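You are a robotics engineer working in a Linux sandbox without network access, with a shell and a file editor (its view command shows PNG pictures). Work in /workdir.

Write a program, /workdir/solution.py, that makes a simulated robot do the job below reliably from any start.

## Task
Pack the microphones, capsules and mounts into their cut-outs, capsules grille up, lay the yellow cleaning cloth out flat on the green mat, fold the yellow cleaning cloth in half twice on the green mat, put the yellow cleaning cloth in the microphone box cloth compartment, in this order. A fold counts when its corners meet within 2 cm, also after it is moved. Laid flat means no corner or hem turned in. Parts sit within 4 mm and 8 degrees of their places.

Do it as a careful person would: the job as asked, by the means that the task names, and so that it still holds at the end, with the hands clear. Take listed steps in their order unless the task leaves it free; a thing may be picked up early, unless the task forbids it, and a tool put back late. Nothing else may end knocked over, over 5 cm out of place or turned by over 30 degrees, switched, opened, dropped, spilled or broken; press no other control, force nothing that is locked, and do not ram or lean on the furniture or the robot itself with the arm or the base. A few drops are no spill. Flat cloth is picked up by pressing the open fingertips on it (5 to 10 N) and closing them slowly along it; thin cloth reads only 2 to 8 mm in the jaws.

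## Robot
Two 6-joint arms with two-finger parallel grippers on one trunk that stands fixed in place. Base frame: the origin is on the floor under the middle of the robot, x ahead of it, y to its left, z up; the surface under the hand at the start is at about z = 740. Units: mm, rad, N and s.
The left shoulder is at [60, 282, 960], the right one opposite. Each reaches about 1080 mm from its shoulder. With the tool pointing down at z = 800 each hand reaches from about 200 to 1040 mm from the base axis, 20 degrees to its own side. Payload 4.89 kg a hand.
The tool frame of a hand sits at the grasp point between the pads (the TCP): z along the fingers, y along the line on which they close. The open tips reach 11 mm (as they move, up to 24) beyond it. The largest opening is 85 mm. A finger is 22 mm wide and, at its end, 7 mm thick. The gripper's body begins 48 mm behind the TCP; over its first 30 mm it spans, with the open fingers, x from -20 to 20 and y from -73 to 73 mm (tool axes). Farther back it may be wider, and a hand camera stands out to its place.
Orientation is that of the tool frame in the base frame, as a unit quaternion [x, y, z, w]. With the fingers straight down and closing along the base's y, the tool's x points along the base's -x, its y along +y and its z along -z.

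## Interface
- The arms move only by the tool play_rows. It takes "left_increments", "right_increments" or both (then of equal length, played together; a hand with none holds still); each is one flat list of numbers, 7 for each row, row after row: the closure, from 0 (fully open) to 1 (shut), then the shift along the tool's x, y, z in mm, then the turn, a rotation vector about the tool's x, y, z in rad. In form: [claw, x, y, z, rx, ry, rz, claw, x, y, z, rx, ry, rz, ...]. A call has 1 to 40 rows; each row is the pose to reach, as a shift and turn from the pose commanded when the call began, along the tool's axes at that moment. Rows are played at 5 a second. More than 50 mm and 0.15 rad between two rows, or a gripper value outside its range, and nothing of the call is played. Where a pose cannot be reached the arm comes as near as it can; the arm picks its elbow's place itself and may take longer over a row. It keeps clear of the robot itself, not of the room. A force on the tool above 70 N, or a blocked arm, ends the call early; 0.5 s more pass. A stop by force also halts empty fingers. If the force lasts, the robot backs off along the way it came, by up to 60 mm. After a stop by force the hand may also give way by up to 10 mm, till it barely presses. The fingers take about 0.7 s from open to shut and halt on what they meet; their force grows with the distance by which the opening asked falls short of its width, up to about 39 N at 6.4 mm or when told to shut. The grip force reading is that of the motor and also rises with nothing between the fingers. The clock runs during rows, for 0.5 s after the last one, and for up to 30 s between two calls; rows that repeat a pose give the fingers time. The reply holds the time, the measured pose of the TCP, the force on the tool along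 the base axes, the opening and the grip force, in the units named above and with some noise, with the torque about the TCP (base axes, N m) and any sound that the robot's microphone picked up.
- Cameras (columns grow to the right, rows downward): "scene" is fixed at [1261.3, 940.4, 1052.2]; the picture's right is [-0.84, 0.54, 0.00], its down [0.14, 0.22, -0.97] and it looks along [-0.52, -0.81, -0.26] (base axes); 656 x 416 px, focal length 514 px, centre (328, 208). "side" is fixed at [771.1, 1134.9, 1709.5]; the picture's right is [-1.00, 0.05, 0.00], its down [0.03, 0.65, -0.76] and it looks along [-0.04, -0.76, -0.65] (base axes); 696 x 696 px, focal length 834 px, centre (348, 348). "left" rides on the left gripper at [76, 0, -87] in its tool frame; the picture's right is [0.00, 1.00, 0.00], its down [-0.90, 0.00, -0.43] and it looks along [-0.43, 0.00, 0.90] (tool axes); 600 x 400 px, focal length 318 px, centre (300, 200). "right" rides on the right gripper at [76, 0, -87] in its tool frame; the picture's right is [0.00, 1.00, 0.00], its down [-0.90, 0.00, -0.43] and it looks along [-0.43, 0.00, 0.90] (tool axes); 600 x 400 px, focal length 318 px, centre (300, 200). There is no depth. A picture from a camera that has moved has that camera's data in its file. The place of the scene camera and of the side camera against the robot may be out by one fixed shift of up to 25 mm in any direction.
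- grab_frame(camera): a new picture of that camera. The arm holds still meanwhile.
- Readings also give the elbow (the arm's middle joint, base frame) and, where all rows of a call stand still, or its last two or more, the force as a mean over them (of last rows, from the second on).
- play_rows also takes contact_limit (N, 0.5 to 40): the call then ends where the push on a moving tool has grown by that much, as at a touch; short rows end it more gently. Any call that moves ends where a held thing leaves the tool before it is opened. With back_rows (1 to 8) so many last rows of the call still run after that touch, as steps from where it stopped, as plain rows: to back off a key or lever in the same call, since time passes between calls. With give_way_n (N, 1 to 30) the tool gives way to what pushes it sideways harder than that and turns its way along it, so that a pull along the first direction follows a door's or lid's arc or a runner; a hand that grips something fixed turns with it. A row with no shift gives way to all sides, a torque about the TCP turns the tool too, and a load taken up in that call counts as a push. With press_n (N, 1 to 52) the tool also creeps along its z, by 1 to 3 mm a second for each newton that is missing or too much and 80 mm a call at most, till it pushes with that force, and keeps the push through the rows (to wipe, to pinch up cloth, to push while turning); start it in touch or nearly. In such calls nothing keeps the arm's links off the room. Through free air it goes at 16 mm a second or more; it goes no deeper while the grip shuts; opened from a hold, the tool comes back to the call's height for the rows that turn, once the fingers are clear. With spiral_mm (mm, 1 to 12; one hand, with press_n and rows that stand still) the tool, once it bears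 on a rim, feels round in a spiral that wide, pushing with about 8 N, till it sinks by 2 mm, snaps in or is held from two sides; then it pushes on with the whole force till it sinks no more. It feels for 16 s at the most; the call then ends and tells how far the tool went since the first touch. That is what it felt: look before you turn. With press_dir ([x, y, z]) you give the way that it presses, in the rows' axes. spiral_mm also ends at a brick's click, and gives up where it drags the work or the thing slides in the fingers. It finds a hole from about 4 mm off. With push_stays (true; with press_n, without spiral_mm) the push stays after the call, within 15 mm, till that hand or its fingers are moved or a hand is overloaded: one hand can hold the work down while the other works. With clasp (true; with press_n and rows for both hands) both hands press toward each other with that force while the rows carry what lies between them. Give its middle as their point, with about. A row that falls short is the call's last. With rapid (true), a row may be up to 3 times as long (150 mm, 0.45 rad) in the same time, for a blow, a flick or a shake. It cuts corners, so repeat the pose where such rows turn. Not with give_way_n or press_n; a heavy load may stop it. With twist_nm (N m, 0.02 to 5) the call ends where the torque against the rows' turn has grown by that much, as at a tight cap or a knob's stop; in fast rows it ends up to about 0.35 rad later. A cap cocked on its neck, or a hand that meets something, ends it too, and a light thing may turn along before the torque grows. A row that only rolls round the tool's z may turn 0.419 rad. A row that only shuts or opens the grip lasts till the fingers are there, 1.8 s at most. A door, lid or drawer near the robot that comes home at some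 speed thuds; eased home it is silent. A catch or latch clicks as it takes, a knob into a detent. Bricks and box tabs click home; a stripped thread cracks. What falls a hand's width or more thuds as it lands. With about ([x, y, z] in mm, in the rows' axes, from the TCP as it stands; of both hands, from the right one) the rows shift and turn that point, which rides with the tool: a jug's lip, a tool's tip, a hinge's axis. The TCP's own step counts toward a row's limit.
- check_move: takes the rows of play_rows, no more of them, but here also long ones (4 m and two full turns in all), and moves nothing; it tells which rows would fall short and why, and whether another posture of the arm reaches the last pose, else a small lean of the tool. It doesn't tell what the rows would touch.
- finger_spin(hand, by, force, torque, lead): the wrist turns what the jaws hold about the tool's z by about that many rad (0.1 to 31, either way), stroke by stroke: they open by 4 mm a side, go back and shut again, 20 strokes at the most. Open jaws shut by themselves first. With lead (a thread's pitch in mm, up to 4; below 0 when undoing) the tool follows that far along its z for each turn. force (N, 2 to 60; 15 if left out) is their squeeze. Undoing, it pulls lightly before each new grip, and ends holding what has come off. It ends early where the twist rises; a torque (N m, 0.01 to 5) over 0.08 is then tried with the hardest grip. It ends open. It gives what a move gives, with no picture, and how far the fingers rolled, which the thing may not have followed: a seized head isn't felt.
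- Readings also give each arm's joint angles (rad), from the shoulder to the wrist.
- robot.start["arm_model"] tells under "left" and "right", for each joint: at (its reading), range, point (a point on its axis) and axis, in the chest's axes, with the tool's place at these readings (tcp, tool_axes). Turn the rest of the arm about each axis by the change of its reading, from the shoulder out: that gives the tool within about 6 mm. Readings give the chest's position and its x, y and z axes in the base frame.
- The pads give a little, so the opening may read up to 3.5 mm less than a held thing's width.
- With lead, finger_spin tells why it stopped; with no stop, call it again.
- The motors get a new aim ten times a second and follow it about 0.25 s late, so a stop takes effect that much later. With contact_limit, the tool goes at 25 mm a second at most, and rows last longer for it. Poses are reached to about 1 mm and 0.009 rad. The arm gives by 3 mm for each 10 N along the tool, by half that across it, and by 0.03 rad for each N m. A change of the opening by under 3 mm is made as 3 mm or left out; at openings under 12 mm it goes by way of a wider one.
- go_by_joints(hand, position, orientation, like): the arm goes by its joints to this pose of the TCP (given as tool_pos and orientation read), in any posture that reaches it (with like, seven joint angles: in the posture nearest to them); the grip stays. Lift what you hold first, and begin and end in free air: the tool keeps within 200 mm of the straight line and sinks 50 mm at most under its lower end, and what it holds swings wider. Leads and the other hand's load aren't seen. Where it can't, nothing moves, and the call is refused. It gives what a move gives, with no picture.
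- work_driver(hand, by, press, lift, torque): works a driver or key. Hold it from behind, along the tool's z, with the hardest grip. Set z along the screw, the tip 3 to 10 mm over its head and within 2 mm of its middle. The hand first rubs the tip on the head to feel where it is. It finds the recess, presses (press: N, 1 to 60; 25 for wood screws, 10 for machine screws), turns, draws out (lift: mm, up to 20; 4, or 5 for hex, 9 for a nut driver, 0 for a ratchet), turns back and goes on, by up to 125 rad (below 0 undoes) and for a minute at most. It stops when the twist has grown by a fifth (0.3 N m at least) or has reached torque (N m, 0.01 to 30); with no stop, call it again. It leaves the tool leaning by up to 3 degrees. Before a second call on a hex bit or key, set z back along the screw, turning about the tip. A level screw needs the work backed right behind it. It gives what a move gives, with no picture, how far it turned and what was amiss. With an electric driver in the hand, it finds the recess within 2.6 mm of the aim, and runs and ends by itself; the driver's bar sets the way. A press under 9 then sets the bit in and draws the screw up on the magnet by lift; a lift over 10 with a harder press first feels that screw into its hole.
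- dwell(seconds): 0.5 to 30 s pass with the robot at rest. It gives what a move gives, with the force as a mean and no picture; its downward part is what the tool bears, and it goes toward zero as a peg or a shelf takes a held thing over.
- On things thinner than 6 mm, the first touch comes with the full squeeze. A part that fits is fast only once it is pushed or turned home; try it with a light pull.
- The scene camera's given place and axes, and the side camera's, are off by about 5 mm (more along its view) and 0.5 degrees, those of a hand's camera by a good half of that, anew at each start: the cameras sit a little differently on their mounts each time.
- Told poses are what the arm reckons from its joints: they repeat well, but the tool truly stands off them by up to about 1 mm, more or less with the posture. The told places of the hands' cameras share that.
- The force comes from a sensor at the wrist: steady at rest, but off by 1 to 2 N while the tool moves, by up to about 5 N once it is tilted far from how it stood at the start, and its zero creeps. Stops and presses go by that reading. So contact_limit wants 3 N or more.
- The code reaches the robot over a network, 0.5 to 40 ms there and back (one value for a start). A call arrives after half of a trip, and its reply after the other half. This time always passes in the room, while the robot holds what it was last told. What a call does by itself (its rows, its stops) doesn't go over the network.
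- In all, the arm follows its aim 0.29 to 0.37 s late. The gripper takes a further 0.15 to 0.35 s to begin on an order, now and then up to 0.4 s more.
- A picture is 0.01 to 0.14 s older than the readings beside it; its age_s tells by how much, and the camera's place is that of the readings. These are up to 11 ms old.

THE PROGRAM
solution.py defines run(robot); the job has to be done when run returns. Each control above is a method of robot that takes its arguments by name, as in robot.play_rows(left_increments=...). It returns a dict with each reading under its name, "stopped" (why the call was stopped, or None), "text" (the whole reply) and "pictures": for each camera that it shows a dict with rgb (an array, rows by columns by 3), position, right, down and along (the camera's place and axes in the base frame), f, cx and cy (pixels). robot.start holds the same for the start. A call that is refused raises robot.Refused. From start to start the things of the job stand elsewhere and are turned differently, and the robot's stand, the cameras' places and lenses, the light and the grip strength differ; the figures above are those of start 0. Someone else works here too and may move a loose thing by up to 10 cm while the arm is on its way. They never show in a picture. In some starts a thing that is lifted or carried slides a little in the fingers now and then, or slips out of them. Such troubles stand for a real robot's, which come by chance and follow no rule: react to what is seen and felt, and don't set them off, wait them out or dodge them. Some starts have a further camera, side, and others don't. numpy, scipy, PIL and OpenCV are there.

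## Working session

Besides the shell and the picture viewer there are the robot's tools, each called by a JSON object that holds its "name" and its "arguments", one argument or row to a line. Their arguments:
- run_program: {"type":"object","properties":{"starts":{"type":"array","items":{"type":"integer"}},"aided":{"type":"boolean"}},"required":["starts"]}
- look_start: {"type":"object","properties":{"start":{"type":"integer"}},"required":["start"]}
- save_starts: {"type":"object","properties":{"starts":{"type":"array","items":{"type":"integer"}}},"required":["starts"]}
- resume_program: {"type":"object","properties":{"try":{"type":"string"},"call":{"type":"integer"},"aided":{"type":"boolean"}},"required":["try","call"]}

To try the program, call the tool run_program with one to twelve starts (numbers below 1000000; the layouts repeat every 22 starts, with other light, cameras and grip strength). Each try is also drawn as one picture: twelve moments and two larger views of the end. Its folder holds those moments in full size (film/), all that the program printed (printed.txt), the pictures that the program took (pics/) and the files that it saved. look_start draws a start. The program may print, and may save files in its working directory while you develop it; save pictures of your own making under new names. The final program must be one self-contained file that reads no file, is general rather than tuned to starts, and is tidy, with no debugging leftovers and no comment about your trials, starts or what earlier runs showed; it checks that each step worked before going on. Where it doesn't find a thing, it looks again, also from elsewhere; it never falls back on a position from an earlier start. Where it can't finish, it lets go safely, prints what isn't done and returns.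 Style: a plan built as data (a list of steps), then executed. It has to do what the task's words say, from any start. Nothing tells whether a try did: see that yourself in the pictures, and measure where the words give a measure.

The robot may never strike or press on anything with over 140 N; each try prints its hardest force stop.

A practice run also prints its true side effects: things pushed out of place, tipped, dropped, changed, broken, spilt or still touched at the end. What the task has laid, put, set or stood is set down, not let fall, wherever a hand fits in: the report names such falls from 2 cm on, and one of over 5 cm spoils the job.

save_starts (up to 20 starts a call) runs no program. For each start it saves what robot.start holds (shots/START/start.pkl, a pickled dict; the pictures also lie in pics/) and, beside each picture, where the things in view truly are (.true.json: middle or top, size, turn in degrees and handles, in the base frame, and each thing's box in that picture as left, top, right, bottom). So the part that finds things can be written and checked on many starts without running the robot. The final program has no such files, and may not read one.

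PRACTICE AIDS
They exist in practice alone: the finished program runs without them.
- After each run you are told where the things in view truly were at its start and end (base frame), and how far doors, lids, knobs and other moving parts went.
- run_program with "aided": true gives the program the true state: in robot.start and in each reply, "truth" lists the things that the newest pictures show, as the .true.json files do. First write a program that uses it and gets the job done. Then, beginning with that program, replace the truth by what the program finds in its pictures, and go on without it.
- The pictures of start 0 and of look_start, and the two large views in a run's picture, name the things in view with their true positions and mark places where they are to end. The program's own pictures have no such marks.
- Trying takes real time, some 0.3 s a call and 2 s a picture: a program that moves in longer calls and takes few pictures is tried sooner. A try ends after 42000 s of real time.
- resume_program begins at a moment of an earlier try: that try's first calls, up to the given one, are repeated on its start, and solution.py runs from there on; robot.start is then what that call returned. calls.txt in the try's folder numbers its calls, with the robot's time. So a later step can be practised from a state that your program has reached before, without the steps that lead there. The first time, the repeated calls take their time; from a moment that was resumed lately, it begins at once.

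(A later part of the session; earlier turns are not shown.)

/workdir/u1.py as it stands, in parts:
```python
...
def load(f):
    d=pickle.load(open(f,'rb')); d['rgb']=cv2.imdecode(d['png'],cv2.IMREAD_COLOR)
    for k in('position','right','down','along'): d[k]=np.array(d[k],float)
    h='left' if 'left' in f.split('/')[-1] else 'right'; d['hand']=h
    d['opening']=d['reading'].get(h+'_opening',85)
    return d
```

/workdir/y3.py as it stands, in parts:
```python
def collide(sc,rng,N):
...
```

```bash
cd /workdir; cat fin/g_hands.py fin/h_flatten.py
```

```text
# ---------------------------------------------------------------- pinching and carrying the cloth

LAYER = 2.0                       # the cloth's thickness
RIGHT_HEM = -180.0                # the mat's y at which the cloth's right side is to lie
GATHERED = 8.0                    # the opening down to which the fingers close under a press
FIRM = 12.0                       # the least grip force of fingers that are truly shut

Hold = namedtuple("Hold", "spot line width cost", defaults=[0.0])       # a pinch; its closing line points to the outer finger
Grip = namedtuple("Grip", "hold tip axes twist last_axes")


def shortening(opening):
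    """By how much the open fingers are shorter than the shut ones."""
    return 56.7 - np.sqrt(57.0 ** 2 - (opening / 2 - 6.0) ** 2)


def edge_drop(axes, opening=0.0):
    """How far the lowest edge of the fingers lies under the point between their tips."""
    return 11 * abs(axes[2, 0]) + (7 + opening / 2) * abs(axes[2, 1]) - shortening(opening)


def tilted(axes, toward, angle):
    """The axes with the hand's body tipped toward this direction."""
    return turn(np.cross(UP, toward) * angle) @ axes


def descent(end, way, length, run_up):
    """Points along which a hanging cloth is drawn down, so that its lower edge is swept back and it lies without slack."""
    return [end - way * back + UP * up for back, up in ((length + run_up, length + 12), (length - 25, length - 38), (30, 24), (0, 0))]


def arcs(starts, goals, twist):
    """For each hand (point, turn made) on the way to its goal, while the pair turns about its middle."""
    first, last = (np.mean(list(points.values()), 0) for points in (starts, goals))
    shares = np.linspace(0.0, 1.0, 2 + int(abs(twist) / 0.3) * (len(starts) - 1))[:-1]
    return {hand: [((1 - share) * (first + turn(UP * share * twist) @ (starts[hand] - first))
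                    + share * (last + turn(UP * (share - 1) * twist) @ (goals[hand] - last)), turn(UP * share * twist))
                   for share in shares] for hand in starts}


class ClothHands:
    """Pinches the cloth, carries it and lets it go, with one hand or both."""

    def __init__(self, scene):
        self.scene, self.rig, self.arms = scene, scene.rig, scene.arms

    def mat_axis(self, quarters=0):
        return heading(self.scene.mat[2] + quarters * np.pi / 2)

    def front(self):
        """The mat's x at which the cloth's near side is to lie."""
        return next((x for x in np.arange(-166, -110, 8.0)
                     if self.arms["left"].reaches(self.scene.on_mat(x + 38, 60), tool_down(0), 40)), -110.0)

    def may_pinch(self, spot):
        box = self.scene.box
        return (clearance(spot, box, BOX_HALF) > 30 and within(self.scene.mat, spot)[0] > self.scene.edge + 24
                or clearance(spot, compartment_of(box), COMPARTMENT_HALF) < -40)

    def run_up(self, ends, way, length):
        """The longest run-up for a descent that the hands can reach."""
        for run_up in (75, 60, 45, 35, 25):
            starts = {hand: descent(end, way, length, run_up)[0] for hand, end in ends.items()}
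            if all(self.arms[hand].reaches(start, self.arms[hand].stretched(start, tool_down(0.0))) for hand, start in starts.items()):
                return run_up
        return 15

    def options(self, hand, holds, twist, swing, course, dodges):
        """The ways in which this hand can take the cloth and bring it along, as (cost, grip, poses)."""
        arm = self.arms[hand]
        for hold, side, dodge in itertools.product(holds, (np.pi / 2, -np.pi / 2), dodges):
            yaw, spot = hold.line + side, at(hold.spot, TABLE + level_at(self.scene.box, hold.spot))
            lean = arm.upright(spot, yaw, dodge)
            if lean is None or not self.may_pinch(spot):
                continue
            axes = tool_down(yaw, lean)
            last_axes = tool_down(yaw + twist, arm.upright(course[-1], yaw + twist, dodge, 0.36) or dodge)
            tip = spot + heading(yaw) * np.clip(60 * lean, -8, 8) + UP * edge_drop(axes, hold.width)
            carried = [(point, made @ axes) for point, made in swing] + [(point, last_axes) for point in course]
            poses = [(tip, axes, hold.width), (tip - heading(hold.line) * hold.width / 2, axes, 0.0)]
            poses += [(point, arm.stretched(point, attitude), 0.0) for point, attitude in carried]
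            rolls = np.array([arm.posture(*pose[:2])[1] for pose in poses])
            if all(arm.reaches(*pose[:2]) for pose in poses[:1] + poses[2:]) and (len(dodges) == 1 or abs(np.diff(rolls)).max() < 2.0):
                cost = hold.cost + 1.5 * abs(lean) + np.hypot(*poses[-1][1][2, :2]) + 0.05 * abs(rolls).max() + 0.2 * np.ptp(rolls)
                yield cost, Grip(hold, tip, axes, twist, last_axes), poses

    def plan(self, holds, twist, courses):
        """The best grips out of each hand's holds with which the cloth can be turned so far and follow the courses; or None."""
        swings = arcs({hand: own[0].spot + UP * 90 for hand, own in holds.items()}, {hand: own[0] for hand, own in courses.items()}, twist)
        dodges = (0.0,) if len(holds) == 1 else (0.0, 0.15, -0.15, 0.3, -0.3, 0.45, -0.45)
        options = [list(self.options(hand, own, twist, swings[hand], courses[hand], dodges)) for hand, own in holds.items()]
        for choice in sorted(itertools.product(*options), key=lambda choice: sum(option[0] for option in choice)):
            grips, poses = ({hand: option[index] for hand, option in zip(holds, choice)} for index in (1, 2))
            if len(holds) == 1 or (self.rig.gap({hand: own[:2] for hand, own in poses.items()}) > 4 and self.rig.gap(poses) > 4
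                                   and self.rig.gap(self.rig.rows(self.approach(grips, 1), 45.0)) > 4):
                return grips
        return None

    def approach(self, grips, layers):
        """The ways of the open fingertips to just over the cloth."""
        ways = {}
        for hand, grip in grips.items():
            now, tip = self.arms[hand].tip, grip.tip + UP * (LAYER * layers + 1)
            ways[hand] = [(at(now, max(now[2], TABLE + 60)),), (tip + UP * 70, grip.axes, grip.hold.width)]
            ways[hand] += [(tip + UP * rise,) for rise in (28, 9, 0)]
        return ways

    def holds(self, hand, least=0.25):
        return self.arms[hand].opening == 0 and self.rig.read(hand, "opening") > least and self.rig.read(hand, "grip_force") > 1.5

    def shut(self, hands):
        """Shuts the fingers in a move of its own; those that halt without force are eased and shut again."""
        for attempt in range(3):
            if attempt:
                self.rig.move(**{hand: [(None, None, max(GATHERED, self.rig.read(hand, "opening") + 4))] for hand in hands})
            self.rig.move(**{hand: [(None, None, 0.0)] for hand in hands})
            hands = [hand for hand in hands if self.rig.read(hand, "grip_force") < FIRM]
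            if not hands:
                return

    def pinch(self, grips, layers=1, slide=1.0, least=0.25):
        """Presses the open fingertips on the cloth and shuts them; with `slide` the inner finger keeps its place."""
        rig, missing = self.rig, grips
        for attempt in range(3):
            if rig.move(**self.approach(missing, layers)):
                break
            rows = {}
            for hand, (hold, _, axes, *_) in missing.items():
                out = axes[:, 1] * np.sign(axes[:, 1] @ heading(hold.line))
                closing = list(np.linspace(hold.width, GATHERED, 6)) + [GATHERED]
                rows[hand] = [(self.arms[hand].tip - slide * out * (hold.width - opening) / 2, axes, opening)
                              for opening in [hold.width] * 4 + closing]
            rig.play(rows, press_n=8 + attempt)
            self.shut(missing)
            rig.move(step=8, hold=1, **{hand: [(self.arms[hand].tip + UP * 14,)] for hand in missing})
            log("PINCH", attempt, layers, {hand: (rig.read(hand, "opening"), rig.read(hand, "grip_force"), round(57 * np.hypot(*grips[hand].axes[2, :2]))) for hand in missing})
            for hand in missing:
                self.arms[hand].sync(rig.reply)
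            missing = {hand: grip._replace(hold=grip.hold._replace(width=grip.hold.width + 4),
                                           tip=grip.tip - 4 * slide * heading(grip.hold.line))
                       for hand, grip in missing.items() if not self.holds(hand, least)}
            if not missing:
                return True
            rig.move(**{hand: [(None, None, 36.0)] for hand in missing})
        self.set_down()
        return False

    def low(self, hand, point, axes, opening=0.0):
        """The pose in which the lowest edge of the fingers is as high as this point."""
        axes = self.arms[hand].stretched(point, axes)
        return point + UP * edge_drop(axes, opening), axes, opening

    def follow(self, ways, step):
        """Moves the pinched cloth along the ways; if it is lost, sets down what is left."""
        stopped = self.rig.move(step=step, hold=1, **ways)
        if stopped or not all(map(self.holds, ways)):
            log("LOST", stopped, [self.rig.read(hand, "opening") for hand in ways])
            self.set_down()
            return False
        return True

    def hoist(self, grips, goals, height, step):
        """Lifts the cloth straight up to this height and swings it to the goals."""
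        twist = next(iter(grips.values())).twist
        swings = arcs({hand: at(self.arms[hand].tip, TABLE + height) for hand in grips}, goals, twist)
        return self.follow({hand: [(point, made @ grip.axes) for point, made in swings[hand]] + [(goals[hand], grip.last_axes)]
                            for hand, grip in grips.items()}, step)

    def carry(self, grips, courses, step):
        return self.follow({hand: [self.low(hand, point, grips[hand].last_axes) for point in course]
                            for hand, course in courses.items()}, step)

    def sweep(self, grips, ends, length):
        """Lets go, and brushes the pinched ridge down and outward with the inner finger."""
        ways = {}
        for hand, grip in grips.items():
            out = heading(grip.hold.line + grip.twist)
            ways[hand] = [self.low(hand, ends[hand] + out * share * length, grip.last_axes, 16.0)
                          for share in (0, 0, 0, 0, 0.15, 0.3, 0.5, 0.75, 1)]
            ways[hand] += [(ways[hand][-1][0] + UP * rise,) for rise in (10, 35, 75)]
        if self.rig.move(**ways):
            self.set_down()

    def unpinch(self, grips):
        """Opens under a light press, the inner finger at rest, so that the outer one draws the pinched ridge flat."""
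        rows = {}
        for hand, grip in grips.items():
            arm, out, wide = self.arms[hand], heading(grip.hold.line + grip.twist), grip.hold.width + 24
            rows[hand] = [(arm.tip + out * opening / 2 + UP * (edge_drop(arm.axes, opening) - edge_drop(arm.axes)), arm.axes, opening)
                          for opening in [0, 0, 0, 6, 12, 12, *np.arange(18, wide, 6), wide, wide]]
        self.rig.play(rows, press_n=4)
        self.rig.move(step=20, **{hand: [(self.arms[hand].tip + UP * 10,), (self.arms[hand].tip + UP * 70,)] for hand in grips})

    def set_down(self):
        """Lets go and lifts the hands clear; a cloth that hangs from one of them is first drawn down on the mat."""
        scene, rig = self.scene, self.rig
        holder = next((hand for hand, arm in self.arms.items() if self.holds(hand) and (
            arm.tip[2] > TABLE + 60 or within(scene.mat, arm.tip)[0] < scene.edge + 44)), None)
        free = [hand for hand in HANDS if hand != holder]
        rig.move(**{hand: [(None, None, max(self.arms[hand].opening, 30.0))] for hand in free})
        rig.move(**{hand: [(at(self.arms[hand].tip, max(self.arms[hand].tip[2], TABLE + 90)),)] for hand in free})
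        if holder:
            arm, other = self.arms[holder], self.arms[other_than(holder)]
            rig.move(**{other.name: [(other.tip + 80 * unit(at(other.tip - arm.tip, 0)),), scene.rest_pose(other.name)]})
            end = scene.on_mat(self.front() + 60, RIGHT_HEM + 45, LAYER + 4)
            course = [self.low(holder, point, arm.axes) for point in descent(end, -self.mat_axis(), 280, 20)]
            rig.move(step=35, **{holder: [(at(arm.tip, TABLE + 380),)] + course})
            rig.move(**{holder: [(None, None, 30.0)]})
            rig.move(**{holder: [(arm.tip + UP * 70,)]})
            scene.cloth = scene.on_mat(0, -120)


# ---------------------------------------------------------------- laying the cloth flat

PINCH_WIDTH = 32.0
MOST_SPREADS = 60                 # over the whole job


def holds_at(corner, wish):
    """Pinches with both fingertips on this tip of the outline; best is a closing line turned by `wish` from its middle."""
    half, holds = np.clip(corner.angle / 2, 0.55, 0.95), []
    normals = np.array([heading(angle_of(corner.out) + sign * (np.pi / 2 - half)) for sign in (1, -1)])
    for swing in np.radians([-45, -22, 0, 22, 45]):
        line = angle_of(corner.out) + swing
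        insets = (PINCH_WIDTH / 2 + 7) * abs(normals @ heading(line)) + 11 * abs(normals @ heading(line + np.pi / 2)) + 3
        spot = corner.point[:2] - np.linalg.solve(normals[:, :2], insets)
        holds.append(Hold(at(spot, TABLE), line, PINCH_WIDTH, 0.6 * abs(swing - wish)))
    return sorted(holds, key=lambda hold: hold.cost)


def inset(corner, hold, twist):
    """From the tip to the finger that stays, when both are turned so far."""
    return turn(UP * twist) @ at(hold.spot - hold.width / 2 * heading(hold.line) - corner.point, 0)


class Flattener(ClothHands):
    """Hangs the cloth from two corners and draws it down on the mat, again and again till it lies flat."""

    def __init__(self, scene):
        super().__init__(scene)
        self.random = np.random.default_rng(0)
        self.areas = []           # the share of the cloth that lay open, before each move
        self.laid = []            # where the held tips were let go, and how sure it was that they are corners
        self.trail = None         # the way in which the cloth trailed behind the hands
        self.turned = True        # whether the last move turned the cloth
        self.combed = False       # whether it drew the cloth over the table's edge

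    def flatten(self):
        while len(self.areas) < MOST_SPREADS:
            outline = self.scene.see_cloth()
            if self.lies_flat(outline):
                self.laid, self.trail = [], None
                return
            self.areas.append(area_of(outline) / SIDE ** 2)
            moves = self.finishing_moves(outline) + self.opening_moves(outline)
            self.laid, self.trail = [], None
            if not any(move() for _, move in sorted(moves, key=lambda entry: -entry[0])[:40]):
                self.fetch(outline)
        raise Halt("the cloth does not come to lie flat")

    def lies_flat(self, outline):
        """Whether the outline is the full square with all its corners, on the mat and placed for folding."""
        if area_of(outline) < 0.99 * SIDE ** 2:
            return False
        square = quadrangle(outline, self.scene.mat)
        points = within(self.scene.mat, [corner.point for corner in square])[:, :2]
        blunt = np.interp(len(self.areas), (18, 36), (9.5, 12.0))
        return (all(SIDE - 9 < corner.lengths[0] < SIDE + 20 and abs(corner.angle - np.pi / 2) < 0.09 and corner.gap < blunt for corner in square)
                and (abs(points) < np.add(MAT_HALF, 8)).all() and points[:2, 1].mean() < RIGHT_HEM + 25)

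    def finishing_moves(self, outline):
        """For a cloth that is nearly open: spreads by one of its sides that comb out the worse corners, as (worth, move)."""
        if self.areas[-1] < 0.75:
            return []
        square = quadrangle(outline, self.scene.mat)
        flaws = [max(corner.gap - 8, 0) for corner in square]
        if self.areas[-1] < 0.85 and max(flaws) > 20:
            return []
        near_right, far_right, far_left, near_left = (
            corner._replace(point=corner.point - max(corner.gap - 5, 0) * corner.out) for corner in square)
        again = self.turned and flaws[0] > flaws[2] + 0.3 * flaws[1]
        back = self.combed and flaws[1] > 10 and flaws[0] + flaws[3] < 3
        sides = [(7 + 4 * again, far_left, far_right, 1), (9, far_right, near_right, 1),
                 (6 + 6 * back, near_left, near_right, -1), (5, near_right, far_right, -1)]
        return [(worth, partial(self.spread, left, right, sense)) for worth, left, right, sense in sides
                if abs(np.linalg.norm(left.point - right.point) - SIDE) < 70]

    def sureness(self, corner, outline):
        """From 0 to 1: how sure it is that this tip is a corner: by its looks, now or when it was taken, or as it hung lowest."""
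        signs = [trueness(corner)] + [0.7 * was for point, was in self.laid if np.linalg.norm((point - corner.point)[:2]) < 30]
        if self.trail is not None and corner.angle < 2.6:
            signs.append(0.45 * np.exp(-(((outline - corner.point) @ self.trail).max() / 50) ** 2))
        return max(signs)

    def opening_moves(self, outline):
        """Draws by one tip and spreads by two, as (worth, move); worth most are sure corners with a straight hem between them."""
        corners, moves = corners_of(outline), []
        stuck = len(self.areas) % 4 == 0 and max(self.areas[-4:]) < 0.6
        for corner in corners:
            sure = self.sureness(corner, outline)
            moves.append((sure - 0.3 + 2 * stuck + 0.2 * self.random.random(), partial(self.draw, corner)))
            ahead = np.roll(outline, -np.linalg.norm(outline - corner.point, axis=1).argmin(), 0)
            for sense, path in ((-1, ahead[::-1]), (1, ahead)):
                for other in corners * (sense < 0) + [edge_point(path, 200.0, sense)]:
                    chord = other.point - corner.point
                    edge = path[:np.linalg.norm(path - other.point, axis=1).argmin() + 1]
                    length, inward = np.linalg.norm(chord), sense * np.cross(UP, unit(chord))
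                    if not 130 < length < SIDE + 20 or np.mean((outline - corner.point) @ inward > 0) < 0.6:
                        continue
                    straight = np.exp(-(abs((edge - corner.point) @ inward).max() / 14) ** 2)
                    again = sum(np.linalg.norm((point - tip.point)[:2]) < 50 for point, _ in self.laid for tip in (corner, other)) > 1
                    worth = (sure + self.sureness(other, outline) + 0.3 * length / SIDE - 1.5 * again + 0.2 * self.random.random()
                             + 0.4 * straight * (length / SIDE + (length > SIDE - 30)))
                    first, second = (corner, other)[::sense]
                    moves += [(worth, partial(self.spread, first, second, -1)), (worth + 0.05, partial(self.spread, second, first, 1))]
        return moves

    def fetch(self, outline):
        """Takes the cloth wherever a hand can, and draws it down on the mat."""
        inner = np.float32(outline[::4, :2])
        spots = [at(spot, TABLE) for spot in itertools.product(*map(np.arange, inner.min(0), inner.max(0), (12, 12)))
                 if cv2.pointPolygonTest(inner, tuple(map(float, spot)), True) > 16]
        for hand, arm in self.arms.items():
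            for spot in sorted(spots, key=lambda spot: np.linalg.norm(spot - arm.base) + 40 * self.random.random()):
                over = {hand: [spot + UP * 120]}
                grips = self.plan({hand: [Hold(spot, arm.bearing(spot) + np.pi / 2, 44.0)]}, 0.0, over)
                if grips:
                    log("FETCH", hand, within(self.scene.mat, spot)[:2])
                    if self.pinch(grips, 2, 0.0) and self.carry(grips, over, 25.0):
                        self.set_down()
                    return
        raise Halt("the cloth is out of reach")

    def draw(self, corner):
        """Draws the cloth out by this tip to the mat's right side, where both hands reach it; False if it can't be taken."""
        scene = self.scene
        goal, way = scene.on_mat(self.front() + 230, RIGHT_HEM - 12, LAYER + 1), heading(scene.mat[2] - 1.25)
        along = at(goal - corner.point, 0)
        dragged = np.linalg.norm(along) > 80 and unit(along) @ corner.out > 0.2 and unit(along) @ way > 0.4
        holds, twist = holds_at(corner, 0.0), wrap(angle_of(way) - angle_of(corner.out))

        def courses(hold):
            end = goal + inset(corner, hold, twist)
            if dragged:
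                return {"left": [hold.spot + 0.25 * (end - hold.spot) + UP * 45, end - way * 30 + UP * 24, end]}
            return {"left": [at((hold.spot + scene.on_mat(-60, 0)) / 2, TABLE + 390)] + descent(end, way, 340, 25)}

        grips = self.plan({"left": holds}, twist, courses(holds[0]))
        if grips is None:
            return False
        log("DRAW", within(scene.mat, corner.point)[:2].round().tolist(), round(trueness(corner), 2), dragged)
        if self.pinch(grips) and self.carry(grips, courses(grips["left"].hold), 35.0):
            self.unpinch(grips)
            scene.cloth, self.laid, self.trail = (goal + scene.on_mat(-60, 150)) / 2, [(goal, trueness(corner))], -way
        self.turned, self.combed = True, False
        return True

    def spread(self, left, right, sense):
        """Hangs the cloth from these two tips, stretches it and draws it down flat; False if the hands can't take them.

        With sense -1 it is drawn toward the robot, with +1 away from it, over the table's edge, which combs it out.
        """
        scene, corners = self.scene, {"left": left, "right": right}
        way, aside, front = sense * self.mat_axis(), self.mat_axis(1), self.front()
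        twist = wrap(angle_of(aside) - angle_of(left.point - right.point))

        def courses(holds, span):
            insets = {hand: inset(corners[hand], holds[hand], twist) for hand in HANDS}
            back = {hand: np.clip(-way @ insets[hand], 10, 45) for hand in HANDS}
            y = RIGHT_HEM + np.clip(aside @ insets["right"], 25, 45)
            ends = {hand: scene.on_mat(front + SIDE / 2 + sense * (SIDE / 2 - back[hand]), y + span * (hand == "left"), LAYER + 1)
                    for hand in HANDS}
            length = SIDE - np.mean(list(back.values()))
            if sense > 0 and front < scene.edge + 64:
                edge = front + length - scene.edge + 6
                combing = [(edge - 120, length + 65), (edge + 40, length + 65), (edge + 40, 150), (edge - 25, 40), (30, 24), (0, 0)]
                return {hand: [end - way * short + UP * up for short, up in combing] for hand, end in ends.items()}
            run_up = self.run_up(ends, way, length)
            return {hand: [end - way * 200 + UP * (length + 65)] + descent(end, way, length, run_up) for hand, end in ends.items()}

        holds = {"left": holds_at(left, sense * np.pi / 4), "right": holds_at(right, -sense * np.pi / 4)}
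        span = np.clip(np.linalg.norm(left.point - right.point) - 90, 120, SIDE - 105)
        grips = self.plan(holds, twist, courses({hand: own[0] for hand, own in holds.items()}, span))
        if grips is None:
            return False
        log("SPREAD", sense, round(np.degrees(twist)), [(within(scene.mat, c.point)[:2].round().tolist(), round(trueness(c), 2), round(np.degrees(wrap(grips[h].hold.line - angle_of(c.out))))) for h, c in corners.items()])
        holds = {hand: grip.hold for hand, grip in grips.items()}
        self.turned, self.combed = abs(twist) > 0.6, sense > 0
        if not (self.pinch(grips) and self.hoist(grips, {hand: own[0] for hand, own in courses(holds, span).items()}, 100.0, 35.0)):
            return True
        self.rig.move(step=4, options={"contact_limit": 3}, left=[(courses(holds, SIDE - 45)["left"][0],)])
        for arm in self.arms.values():
            arm.sync(self.rig.reply)
        taut = courses(holds, aside @ (self.arms["left"].tip - self.arms["right"].tip) - 4)
        log("WIDTH", round(aside @ (self.arms["left"].tip - self.arms["right"].tip)), [self.rig.read(hand, "opening") for hand in HANDS])
        if not all(map(self.holds, HANDS)):
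            self.set_down()
        elif self.carry(grips, {hand: own[1:] for hand, own in taut.items()}, 30.0):
            self.unpinch(grips)
            self.laid = [(taut[hand][-1] - inset(corners[hand], holds[hand], twist), trueness(corners[hand])) for hand in HANDS]
            scene.cloth, self.trail = scene.on_mat(front + SIDE / 2, RIGHT_HEM + SIDE / 2), -way
        return True
```

```bash
cd /workdir; cat fin/i_fold.py; cat y3.py; cat u1.py; cat u11.py
```

```text
# ---------------------------------------------------------------- folding and stowing

RIDGE, TWO_LAYERS, FOUR_LAYERS = 1.2, 1.2, 2.15       # the least openings of fingers that hold these
HALF = 148.5                      # the width of the halved cloth, with its rounded crease
CREASE = -189.0                   # the mat's y at which the first crease is to lie
SCOOP = -0.85                     # the hands' tilt at the table's edge

# A point of the fingertips' course. The hand's body is tipped by `tilt` toward `line`, the direction of the closing line.
Station = namedtuple("Station", "point line tilt opening", defaults=[0.0])


def length_of(corners):
    near_right, far_right, far_left, near_left = corners
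    return np.linalg.norm(far_right + far_left - near_right - near_left) / 2


def on_toe(toe, axes, opening):
    """The pose of a tilted hand in which the pad of its lower finger ends at this point."""
    return toe + axes[:, 1] * np.sign(axes[2, 1]) * opening / 2 + axes[:, 2] * shortening(opening), axes, opening


class Folder(ClothHands):
    """Folds the cloth and stows it.

    A pinch from above takes the top layer alone. So it serves for the first fold only;
    after that the cloth is slid a little over the table's edge and taken there by its faces.
    """

    corners = None            # of the folded cloth as it was last seen, near right first

    def look(self, oblong):
        square = quadrangle(self.scene.see_cloth(*((360.0, 3.0, np.pi / 2) if oblong else (300.0, 5.0))), self.scene.mat)
        self.corners = np.array([corner.point for corner in square])
        return square

    def check_fold(self, length):
        """Looks whether the folded cloth has this length, and its width and full corners."""
        square = self.look(length > HALF)
        excess = np.array([corner.lengths[0] for corner in square]) - [length, HALF, length, HALF]
        log("MEASURED", excess, [round(corner.gap, 1) for corner in square])
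        if excess.max() > 9 or excess.min() < -12 or max(corner.gap for corner in square) > 12:
            raise Halt("the cloth's sides and corners do not meet as they should")

    def fold_once(self):
        """Pinches up the middle line, so that both halves hang down together, and draws them down on their side."""
        scene, way = self.scene, self.mat_axis(-1)
        corners = [corner.point for corner in quadrangle(scene.last_outline, scene.mat)]
        right, left = (corners[0] + corners[1]) / 2, (corners[2] + corners[3]) / 2
        middle = scene.on_mat(max(self.front() + 140, -20), CREASE + 15, 2 * LAYER + 0.7)
        along, length = unit(left - right), length_of(corners) / 2 - 20
        line = angle_of(along) + np.pi / 2
        twist, inward = wrap(angle_of(way) - line), {"left": -along, "right": along}
        spots = {"left": left - along * 17, "right": right + along * 17}

        def courses(tips):
            ends = {hand: middle + turn(UP * twist) @ at(tip - (left + right) / 2 - 1.5 * inward[hand], 0) for hand, tip in tips.items()}
            return {hand: descent(end, way, length, self.run_up(ends, way, length)) for hand, end in ends.items()}

        grips = self.plan({hand: [Hold(spot, line, 40.0)] for hand, spot in spots.items()}, twist, courses(spots))
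        if grips is None:
            raise Halt("the hands can't reach the line of the fold")
        ways = courses({hand: grip.tip for hand, grip in grips.items()})
        tops = {hand: course[0] + UP * 15 for hand, course in ways.items()}
        if not (self.pinch(grips, 1, 0.0, RIDGE) and self.hoist(grips, tops, tops["left"][2] - TABLE, 28.0) and self.carry(grips, ways, 25.0)):
            raise Halt("the hands lost the cloth")
        self.sweep(grips, {hand: course[-1] for hand, course in ways.items()}, 36.0)
        scene.cloth = middle - 60 * way
        self.check_fold(2 * HALF)

    def poses_along(self, courses):
        """For each hand the poses at its stations, all with one lean, which is as small as its reach allows; or None."""
        options = {hand: [] for hand in courses}
        for (hand, course), side, lean in itertools.product(courses.items(), (1, -1), np.arange(-0.6, 0.71, 0.05)):
            arm = self.arms[hand]
            poses = [(point, tilted(tool_down(line + side * np.pi / 2, side * lean), heading(line), tilt), opening)
                     for point, line, tilt, opening in course]
            rolls = np.array([arm.posture(*pose[:2])[1] for pose in poses])
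            if all(arm.reaches(*pose[:2], 3.0) for pose in poses) and abs(np.diff(rolls)).max() < 2.0:
                if room_at_box(self.scene.box, np.concatenate([arm.body(*pose) for pose in poses])) > 0:
                    options[hand].append((lean ** 2 + 0.01 * abs(rolls).max(), poses))
        for choice in sorted(itertools.product(*options.values()), key=lambda choice: sum(cost for cost, _ in choice)):
            poses = {hand: option[1] for hand, option in zip(options, choice)}
            if self.rig.gap(poses) > 4:
                log("POSES", [round(cost ** 0.5, 2) for cost, _ in choice])
                return poses
        return None

    def slide_to_edge(self, length, overhang):
        """Presses the open fingertips on the cloth of this length and slides it till it juts so far over the table's edge."""
        scene, rig = self.scene, self.rig
        goal = scene.on_mat(scene.edge - overhang + length, CREASE + HALF / 2)
        for attempt in range(5):
            near_right, far_right, far_left, near_left = self.corners
            if abs(np.linalg.norm(far_left - far_right) - HALF) > 14 or not -overhang < length_of(self.corners) - length < 10:
                break
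            far, axis = (far_right + far_left) / 2, unit(far_right + far_left - near_right - near_left)
            twist = wrap(scene.mat[2] - angle_of(axis))
            log("SLIDE", (within(scene.mat, far) - within(scene.mat, goal))[:2], round(np.degrees(twist), 1))
            if (abs(within(scene.mat, far) - within(scene.mat, goal))[:2] < [4 + attempt, 6 + attempt]).all() and abs(twist) < 0.05:
                return
            offsets = {hand: corner - far - axis * (length - overhang - 42) + np.cross(UP, axis) * inset
                       for hand, corner, inset in (("left", far_left, -20), ("right", far_right, 20))}
            shifts = {hand: goal + turn(UP * twist) @ offset - far - offset for hand, offset in offsets.items()}
            poses = self.poses_along({hand: [Station(far + offset + share * shifts[hand] + UP * rise, scene.mat[2], 0.0, 40.0)
                                             for share, rise in ((0, 80), (0, 12), (1, 12))] for hand, offset in offsets.items()})
            if poses is None:
                raise Halt("the hands can't reach the folded cloth")
            must(rig.move(**{hand: [self.raised(hand), over] + [self.low(hand, spot + UP * rise, axes, 40.0) for rise in (10, 0, -2)]
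                             for hand, (over, (spot, axes, _), _) in poses.items()}))
            shares = [0] * 4 + list(np.linspace(0, 1, 3 + int(max(map(np.linalg.norm, shifts.values())) / 14))) + [1, 1]
            rig.play({hand: [(arm.tip + share * shifts[hand], arm.axes, 40.0) for share in shares] for hand, arm in self.arms.items()}, press_n=5)
            rig.move(step=15, **{hand: [(arm.tip + UP * 10,), (arm.tip + UP * 70,)] for hand, arm in self.arms.items()})
            scene.cloth = goal - self.mat_axis() * length / 2
            self.look(length > 1.5 * HALF)
        raise Halt("the cloth does not slide to the table's edge as it is")

    def raised(self, hand):
        tip = self.arms[hand].tip
        return (at(tip, max(tip[2], TABLE + 100)),)

    def scoop(self, y):
        """The stations at which a hand comes down before the table's edge, reaches under the jutting cloth and holds it."""
        scene = self.scene
        return [Station(scene.on_mat(scene.edge + x, y, z), scene.mat[2], SCOOP, opening)
                for x, z, opening in ((-28, 85, 60.0), (-28, -6, 60.0), (13, -6, 60.0), (-6, 4, 0.0))]

    def take_at_edge(self, poses, least):
        """Raises the jutting cloth on the lower fingers and shuts the upper ones on it; lets go again unless both hold all its layers."""
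        rig, ahead = self.rig, self.mat_axis()

        def ways(*steps):
            return {hand: [on_toe(own[3][0] + ahead * (x - 11 * abs(own[3][1][:, 0] @ ahead)) + UP * z, own[3][1], opening)
                           for x, z, opening in steps] for hand, own in poses.items()}

        must(rig.move(**{hand: [self.raised(hand)] + way for hand, way in ways((-40, 60, 60.0), (-40, -32, 60.0)).items()}))
        if not (rig.move(step=12, hold=1, **ways((0, -32, 60.0))) or rig.move(step=8, **ways(*[(0, 0, opening) for opening in (40, 30, 20, 13, GATHERED)]))):
            self.shut(HANDS)
            log("EDGE", [(rig.read(hand, "opening"), rig.read(hand, "grip_force")) for hand in HANDS])
            if all(self.holds(hand, least) for hand in HANDS):
                return True
        rig.move(step=12, **ways((0, 0, 36.0), (-4, -25, 60.0), (-40, -32, 60.0), (-40, 60, 60.0)))
        return False

    def lay_down(self, poses, way, opening):
        """Brings the held end along the poses to where it is to lie, opens the upper fingers and draws the hands off it."""
        if not self.follow(poses, 23.0):
            raise Halt("the hands lost the cloth")
        ways = {}
        for hand, arm in self.arms.items():
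            tip = on_toe(arm.tip + UP, arm.axes, opening)[0]
            ways[hand] = [(tip, None, opening)] + [(tip + way * out + UP * rise,) for out, rise in ((20, 4), (30, 22), (30, 60))]
        self.rig.move(step=10, **ways)

    def fold_again(self):
        """Takes the halved cloth by its near end and brings that over to its far end."""
        scene, corners = self.scene, self.corners
        lengths = {"left": np.linalg.norm(corners[2] - corners[3]), "right": np.linalg.norm(corners[1] - corners[0])}
        for overhang in (25.0, 31.0, 28.0):
            self.slide_to_edge(length_of(corners), overhang)
            near_right, far_right, far_left, near_left = within(scene.mat, self.corners)
            sides = {"left": (near_left[1] - 12, far_left - [0, 12, 0]), "right": (near_right[1] + 12, far_right + [0, 12, 0])}
            poses = next(filter(None, (self.poses_along({hand: self.flip(*side, lengths[hand], tilt) for hand, side in sides.items()})
                                       for tilt in (0.5, 0.42, 0.35, 0.2))), None)
            if poses is None:
                raise Halt("the hands can't reach under the cloth")
            if self.take_at_edge(poses, TWO_LAYERS):
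                self.lay_down({hand: own[4:-2] + [self.low(hand, at(own[-2][0], TABLE + 5.5), own[-2][1])] for hand, own in poses.items()},
                              self.mat_axis(), 16.0)
                scene.cloth = self.corners[1:3].mean(0) - self.mat_axis() * HALF / 2
                return self.check_fold(HALF)
            self.look(True)
        raise Halt("the hands do not get both layers")

    def flip(self, y, far, length, tilt):
        """The stations that bring the near end of a side of this length, taken at this y, to its far end; the last is for letting go."""
        scene, start = self.scene, self.scene.edge - 5.5
        end = 2 * far[0] - length - start - 3
        hinge, radius = (start + end) / 2 + 6, (end - start) / 2 - 8
        arc = [(hinge - radius * np.cos(angle), radius * np.sin(angle), angle / np.pi, leaning)
               for angle, leaning in ((0.39, -0.6), (1.03, -0.3), (1.57, 0.0), (2.1, tilt / 2), (2.65, tilt))]
        return self.scoop(y) + [Station(scene.on_mat(x, y + share * (far[1] - y), z), scene.mat[2], leaning)
                                for x, z, share, leaning in arc + [(end, 14, 1.0, tilt), (end + 24, 36, 1.0, tilt)]]

    def stow(self):
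        """Takes the folded cloth by its second crease, lets it hang and draws it into the compartment."""
        scene, length = self.scene, length_of(self.corners)
        for overhang in (32.0, 37.0, 28.0):
            self.slide_to_edge(length, overhang)
            scene.inspect()
            ways = [heading(scene.box[2] + quarter * np.pi / 2) for quarter in range(4)]
            costs = [abs(wrap(angle_of(way) - scene.mat[2] - np.pi - 0.7)) + more for way, more in zip(ways, (0.0, 0.9, 0.0, 0.6))]
            plans = ((ways[index], self.poses_along(self.into_box(ways[index], tilt)))
                     for tilts in ((0.52, 0.42), (0.3, 0.62)) for index in np.argsort(costs) for tilt in tilts)
            way, poses = next((plan for plan in plans if plan[1]), (None, None))
            if poses is None:
                raise Halt("the hands can't bring the cloth to the box")
            log("STOW", round(np.degrees(wrap(angle_of(way) - scene.mat[2] - np.pi))), round(np.degrees(angle_of(way) - scene.box[2])) % 360, round(poses["left"][-1][1][2, 1], 2))
            if self.take_at_edge(poses, FOUR_LAYERS):
                scene.cloth = at(compartment_of(scene.box), TABLE)
                self.lay_down({hand: own[4:-1] for hand, own in poses.items()}, way, 36.0)
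                return self.check_stowed()
            self.look(False)
        raise Halt("the hands do not get all layers")

    def into_box(self, way, tilt):
        """For each hand the stations from the table's edge into the compartment, leading this way; the last is for letting go."""
        scene, ahead, corners = self.scene, self.scene.mat[2], within(self.scene.mat, self.corners)
        length, twist = corners[1:3, 0].mean() - scene.edge + 3, wrap(angle_of(way) - ahead - np.pi)
        y, half = (corners[3, 1] + corners[0, 1]) / 2, (corners[3, 1] - corners[0, 1]) / 2 - 12
        end = placed(scene.box, [0, COMPARTMENT + 6, FLOOR + 14]) + way * (length - HALF / 2 - 4)
        above, *down = descent(end, way, length, 85)
        swing = np.linspace(scene.on_mat(scene.edge + 100, y, length + 25), above + UP * 25, 5)
        middle = [Station(scene.on_mat(scene.edge + 20, y, 50), ahead, -0.6)]
        middle += [Station(point, ahead + share * twist, -tilt) for point, share in zip(swing, np.linspace(0, 1, 5))]
        middle += [Station(point, ahead + twist, -tilt) for point in down]
        middle += [Station(end + way * 14 + UP * 14, ahead + twist, -tilt, 36.0)]
        return {hand: self.scoop(y + side * half) + [station._replace(point=station.point + side * half * heading(station.line + np.pi / 2))
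                                                     for station in middle] for hand, side in zip(HANDS, (1, -1))}

    def check_stowed(self):
        """Looks whether the cloth lies within the compartment and is still as small as it was folded."""
        for attempt in range(3):
            picture = self.scene.inspect(attempt)
            compartment = compartment_of(self.scene.box)
            outline, whole = yellow_area(picture, compartment, height=FLOOR + 6)
            if outline is not None and whole:
                size = cv2.minAreaRect(np.float32(outline[:, :2]))[1]
                log("STOWED", np.array(size), round(clearance(outline, compartment, COMPARTMENT_HALF).max(), 1), round(area_of(outline) / HALF ** 2, 2))
                if clearance(outline, compartment, COMPARTMENT_HALF).max() < 4 and HALF - 25 < min(size) and max(size) < HALF + 13:
                    return
        raise Halt("the cloth does not lie folded in its compartment")
def collide(sc,rng,N):
    rig=sc.rig; out=[]; mat=np.array([845.,rng.choice([279.,350.]),np.radians(-45)]); sc.mat=mat
    sc.go('left',*sc.rest_pose('left'))
    tries=0
    while len(out)<N and tries<4000:
        tries+=1; z=rng.choice([5,60,200,330]); x=rng.uniform(-260,120); y=rng.uniform(-190,-100); w=rng.uniform(100,280); a=rng.normal(0,.5)+np.pi/2
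        o=rng.choice([0.,32.,60.])
        P={'right':sc.on_mat(x,y,z),'left':sc.on_mat(x+w*np.cos(a),y+w*np.sin(a),z)}
        ways={}; both=np.r_[rng.normal(0,60,2),0]+heading(mat[2])*-40
        for h,arm in sc.arms.items():
            yaw=arm.bearing(P[h])+rng.uniform(-2.2,2.2); lean=rng.normal(0,.15); tilt=rng.choice([0,0,.5])*rng.normal()
            ax=tilted(tool_down(yaw,lean),heading(yaw+np.pi/2),tilt)
            e=P[h]+both+unit(P[other_than(h)]-P[h])*rng.uniform(0,50)
            ways[h]=[(P[h],ax,o),(e,turn(UP*rng.normal(0,.2))@ax,o)]
        first=rig.rows({h:w[:1] for h,w in ways.items()},45.)
        if not all(sc.arms[h].reaches(*r[-1][:2]) for h,r in first.items()) or rig.gap({h:r[-1:] for h,r in first.items()})<25 or rig.gap(first)<25: continue
        keep=np.linspace(0,len(first['left'])-1,9).round().astype(int)[1:]
        rows={h:[first[h][i] for i in keep] for h in HANDS}
        for h,arm in sc.arms.items():
            s,e=(arm.spelled(*p[:2]) for p in ways[h])
            for u in np.linspace(0,1,31)[1:]:
                m=s+u*(e-s); rows[h].append((m[:3],arm.stretched(m[:3],turn(m[3:6])@tool_down(m[6])),o))
        if not all(sc.arms[h].reaches(*r[:2]) for h in HANDS for r in rows[h]) or rig.gap(rows)>-5: continue
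        inc={}
        for h,arm in sc.arms.items():
            flat=[]
            for tip,axes,op in rows[h]:
                flat.append(1-op/85); flat.extend(arm.axes.T@(tip-arm.tip-TIP*(axes[:,2]-arm.axes[:,2]))); flat.extend(Rotation.from_matrix(arm.axes.T@axes).as_rotvec())
            inc[h+'_increments']=[float(v) for v in flat]
        try: r=rig.robot.r.check_move(**inc); t=r['text']
        except Exception as e: t='EXC '+repr(e)
        out.append((rows,t))
    pickle.dump(out,open('collide.pkl','wb'))
def main(robot):
    sc=Scene(robot); pk=Packer(sc); rig=sc.rig; rng=np.random.default_rng(int(robot.start['left_tool_pos'][0]*10))
    collide(sc,rng,40)
    sc.locate_box()
    kinds=['microphone','capsule','mount','capsule','mount','microphone']
    for n,kind in enumerate(kinds):
      try:
        parts=find_parts(sc.inspect(n%2),sc.box)
        own=[p for p in parts if p.kind==kind and p.level==FLOOR and within(sc.box,at(p.pose,0))[1]>-30]
        if not own: continue
        part=own[0]; others=[p for p in parts if p is not part]; goal=pk.cut_out(kind,n//3)
        hand,yaw,last,lean=pk.plan_grasp(part,goal,others); arm=sc.arms[hand]
        sc.go(hand,at(part.pose,TABLE+HOVER),tool_down(yaw,lean))
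        tip=at(part.pose,TABLE+FLOOR+GRIP_HEIGHT[kind]+11*abs(np.sin(lean)))
        if not pk.grasp(hand,tip,tool_down(yaw,lean),GRIP_WIDTH[kind]+12,GRIP_WIDTH[kind]): continue
        z=TABLE+CARRY+GRIP_HEIGHT[kind]; u=rng.uniform(.1,1); over=at(goal,z); top=at(tip,z); spot=top+u*(over-top); d=unit(over-top)
        ax=tool_down(yaw+u*(last-yaw),lean+rng.choice([0,1])*rng.normal(0,.25))
        rig.move(step=22,**{hand:[(top,),(spot-d*20,ax),(spot,None,34.),(spot+d*22,),(spot+d*22+UP*20,)]})
        rig.move(hold=4,**{hand:[(at(arm.tip,TABLE+HOVER),)]})
        log('DROPPED',kind); sc.inspect(0)
        T=[t for t in robot.truth if ('pencil' if kind=='microphone' else kind) in t['name']]
        t=min(T,key=lambda t:np.linalg.norm(np.array(t['centre'][:2])-spot[:2])); c=np.array(t['centre'],float)
        log('AT',t,within(sc.box,c))
        yaw=arm.bearing(c); sc.go(hand,at(c,TABLE+HOVER),tool_down(yaw)); sc.picture(hand)
      except Halt as e: log('HALT',e)
"""Loads the final-form code as a module F, with picture loader."""
import pickle,cv2,numpy as np,glob,types,sys
F=types.ModuleType('F'); src=''.join(open(f).read() for f in sorted(glob.glob('/workdir/fin/[a-j]_*.py')))
F.log=lambda *a: print(*a) if F.VERB else None; F.VERB=False
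exec(compile(src,'fin','exec'),F.__dict__)
np.set_printoptions(precision=1,suppress=True,linewidth=200,legacy='1.25')
def load(f):
    d=pickle.load(open(f,'rb')); d['rgb']=cv2.imdecode(d['png'],cv2.IMREAD_COLOR)
    for k in('position','right','down','along'): d[k]=np.array(d[k],float)
    h='left' if 'left' in f.split('/')[-1] else 'right'; d['hand']=h
    d['opening']=d['reading'].get(h+'_opening',85)
    return d
"""u11.py RUN s:p,p ... box top views"""
from u1 import *
from mont import mont
ims=[];labs=[]
for a in sys.argv[2:]:
  s,ks=a.split(':')
  for k in map(int,ks.split(',')):
    p=load(glob.glob(f'runs/{sys.argv[1]}_start{s}/p{k:03d}_*.pkl')[0])
    b=[t for t in p['truth'] if t['name']=='microphone box'][0]; box=np.r_[b['centre'][:2],np.radians(b['yaw'])]
    ch=F.Chart(p,box,190,25,.7); ims.append(np.clip(ch.rgb*1.3,0,255).astype(np.uint8)); labs.append(f'{s}:{k}')
  print(s,[(t['name'][-10:],F.within(box,t.get('centre',t.get('top'))).round().tolist(),round(F.wrap(t['yaw']-b['yaw'],360))) for t in p['truth'] if any(k in t['name'] for k in('capsule','pencil','mount'))])
print([t for t in p['truth'] if 'capsule' in t['name']][0])
mont(ims,'v/a.jpg',3,520,labs)
```

```bash
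cd /workdir; cat > u15.py <<'EOF'
from u1 import *
import re,collections
n=0;C=collections.Counter()
for f in sorted(glob.glob('runs/041_start*/collide.pkl')):
    D=pickle.load(open(f,'rb'))
    for rows,t in D:
        n+=1
        if n<8: print(repr(t[:900]))
        C[re.sub(r'[-\d.]+','#',t)[:200]]+=1
print(n)
for k,v in C.most_common(25): print(v,repr(k))
EOF
python3 u15.py; cat y2.py | head -40
```

```text
'every row is in reach'
'every row is in reach'
'left hand would fall short: row 27, 28, 29, 30, 31, 32, 33, 34, 35, 36 (row 27: the arm would meet the other arm; short by 4.0 mm and 0.0 rad; another posture of the arm reaches the last pose)\nright hand would fall short: row 35 (row 35: the arm would meet the other arm; short by 3.0 mm and 0.017 rad; another posture of the arm reaches the last pose)'
'right hand would fall short: row 15, 16, 17, 18, 19, 20, 21, 22, 23, 24, 25, 26, 27, 28, 29, 30, 31, 32, 33, 34, 35, 36, 37, 38 (row 15: the arm would meet the other arm; short by 3.0 mm and 0.017 rad; no clear posture reaches the last pose from here; it does with the tool turned by [0.209, -0.052, 0.157] rad about the base axes)'
'every row is in reach'
'every row is in reach'
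'every row is in reach'
400
332 'every row is in reach'
13 'left hand would fall short: row # (row #: the arm would meet the other arm; short by # mm and # rad; another posture of the arm reaches the last pose)'
6 'left hand would fall short: row #, #, #, # (row #: the arm would meet the other arm; short by # mm and # rad; another posture of the arm reaches the last pose)'
5 'left hand would fall short: row #, #, #, #, # (row #: the arm would meet the other arm; short by # mm and # rad; another posture of the arm reaches the last pose)'
4 'left hand would fall short: row #, # (row #: the arm would meet the other arm; short by # mm and # rad; another posture of the arm reaches the last pose)'
3 'left hand would fall short: row #, #, #, #, #, #, #, #, #, #, #, # (row #: the arm would meet the other arm; short by # mm and # rad; another posture of the arm reaches the last pose)'
3 'left hand would fall short: row #, #, #, #, #, #, #, # (row #: the arm would meet the other arm; short by # mm and # rad; another posture of the arm reaches the last pose)'
3 'left hand would fall short: row #, #, # (row #: the arm would meet the other arm; short by # mm and # rad; another posture of the arm reaches the last pose)'
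3 'left hand would fall short: row #, #, #, #, #, # (row #: the arm would meet the other arm; short by # mm and # rad; another posture of the arm reaches the last pose)'
2 'right hand would fall short: row #, #, #, #, #, #, #, #, # (row #: the arm would meet the other arm; short by # mm and # rad; another posture of the arm reaches the last pose)'
2 'right hand would fall short: row #, #, #, #, # (row #: the arm would meet the other arm; short by # mm and # rad; no clear posture reaches the last pose from here; it does with the tool turned by [#, '
2 'left hand would fall short: row #, #, #, #, #, #, #, #, #, #, # (row #: the arm would meet the other arm; short by # mm and # rad; another posture of the arm reaches the last pose)'
2 'right hand would fall short: row # (row #: the arm would meet the other arm; short by # mm and # rad; another posture of the arm reaches the last pose)'
2 'left hand would fall short: row #, #, #, #, #, #, #, #, #, #, #, #, #, #, # (row #: the arm would meet the other arm; short by # mm and # rad; another posture of the arm reaches the last pose)'
2 'left hand would fall short: row #, #, #, #, #, #, #, #, #, #, #, #, #, # (row #: the arm would meet the other arm; short by # mm and # rad; another posture of the arm reaches the last pose)'
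1 'left hand would fall short: row #, #, #, #, #, #, #, #, #, # (row #: the arm would meet the other arm; short by # mm and # rad; another posture of the arm reaches the last pose)\nright hand would fall '
1 'right hand would fall short: row #, #, #, #, #, #, #, #, #, #, #, #, #, #, #, #, #, #, #, #, #, #, #, # (row #: the arm would meet the other arm; short by # mm and # rad; no clear posture reaches the '
1 'right hand would fall short: row #, #, # (row #: the arm would meet the other arm; short by # mm and # rad; another posture of the arm reaches the last pose)'
1 'left hand would fall short: row #, #, #, #, #, #, #, #, # (row #: the arm would meet the other arm; short by # mm and # rad; another posture of the arm reaches the last pose)'
1 'left hand would fall short: row #, # (row #: the arm would meet the other arm; short by # mm and # rad; another posture of the arm reaches the last pose)\nright hand would fall short: row #, #, #, #, #'
1 'left hand would fall short: row #, #, #, #, #, #, #, #, #, #, #, #, # (row #: the arm would meet the other arm; short by # mm and # rad; another posture of the arm reaches the last pose)'
1 'right hand would fall short: row #, #, # (row #: the arm would meet the other arm; short by # mm and # rad; no clear posture reaches the last pose from here; it does with the tool turned by [#, #, #] '
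1 'right hand would fall short: row #, # (row #: the arm would meet the other arm; short by # mm and # rad; another posture of the arm reaches the last pose)'
1 'right hand would fall short: row # (row #: joint # at its end (# is at the shoulder); short by # mm and # rad; another posture of the arm reaches the last pose)'
1 'left hand would fall short: row #, #, #, #, #, #, # (row #: the arm would meet the other arm; short by # mm and # rad; another posture of the arm reaches the last pose)'
from u1 import *
from scipy.spatial.transform import Rotation as R
st=pickle.load(open('shots/1/start.pkl','rb'))
class Rb: start=st
rig=F.Rig(Rb)
for lp,lq,rp,rq in(([727.2,584.5,1098],[.392,.92,.001,.001],[544.5,429.6,1100.8],[.043,.947,.19,.254]),([729.1,564,1113.6],[.083,.997,-.001,0],[583.9,397.2,1110.4],[.5,.789,.281,.221])):
    d={'left_tool_pos':lp,'left_orientation':lq,'right_tool_pos':rp,'right_orientation':rq}
    for a in rig.arms.values(): a.sync(d); a.opening=0
    A,B=(a.body(a.tip,a.axes,0) for a in rig.arms.values())
    D=np.linalg.norm(A[:,None,:3]-B[:,:3],axis=2)-A[:,None,3]-B[:,3]; i,j=np.unravel_index(D.argmin(),D.shape)
    print(rig.gap({}),i,j,A[i],B[j]); print(A[12:]); print(B[12:])
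print(st['arm_model']['left'])
```

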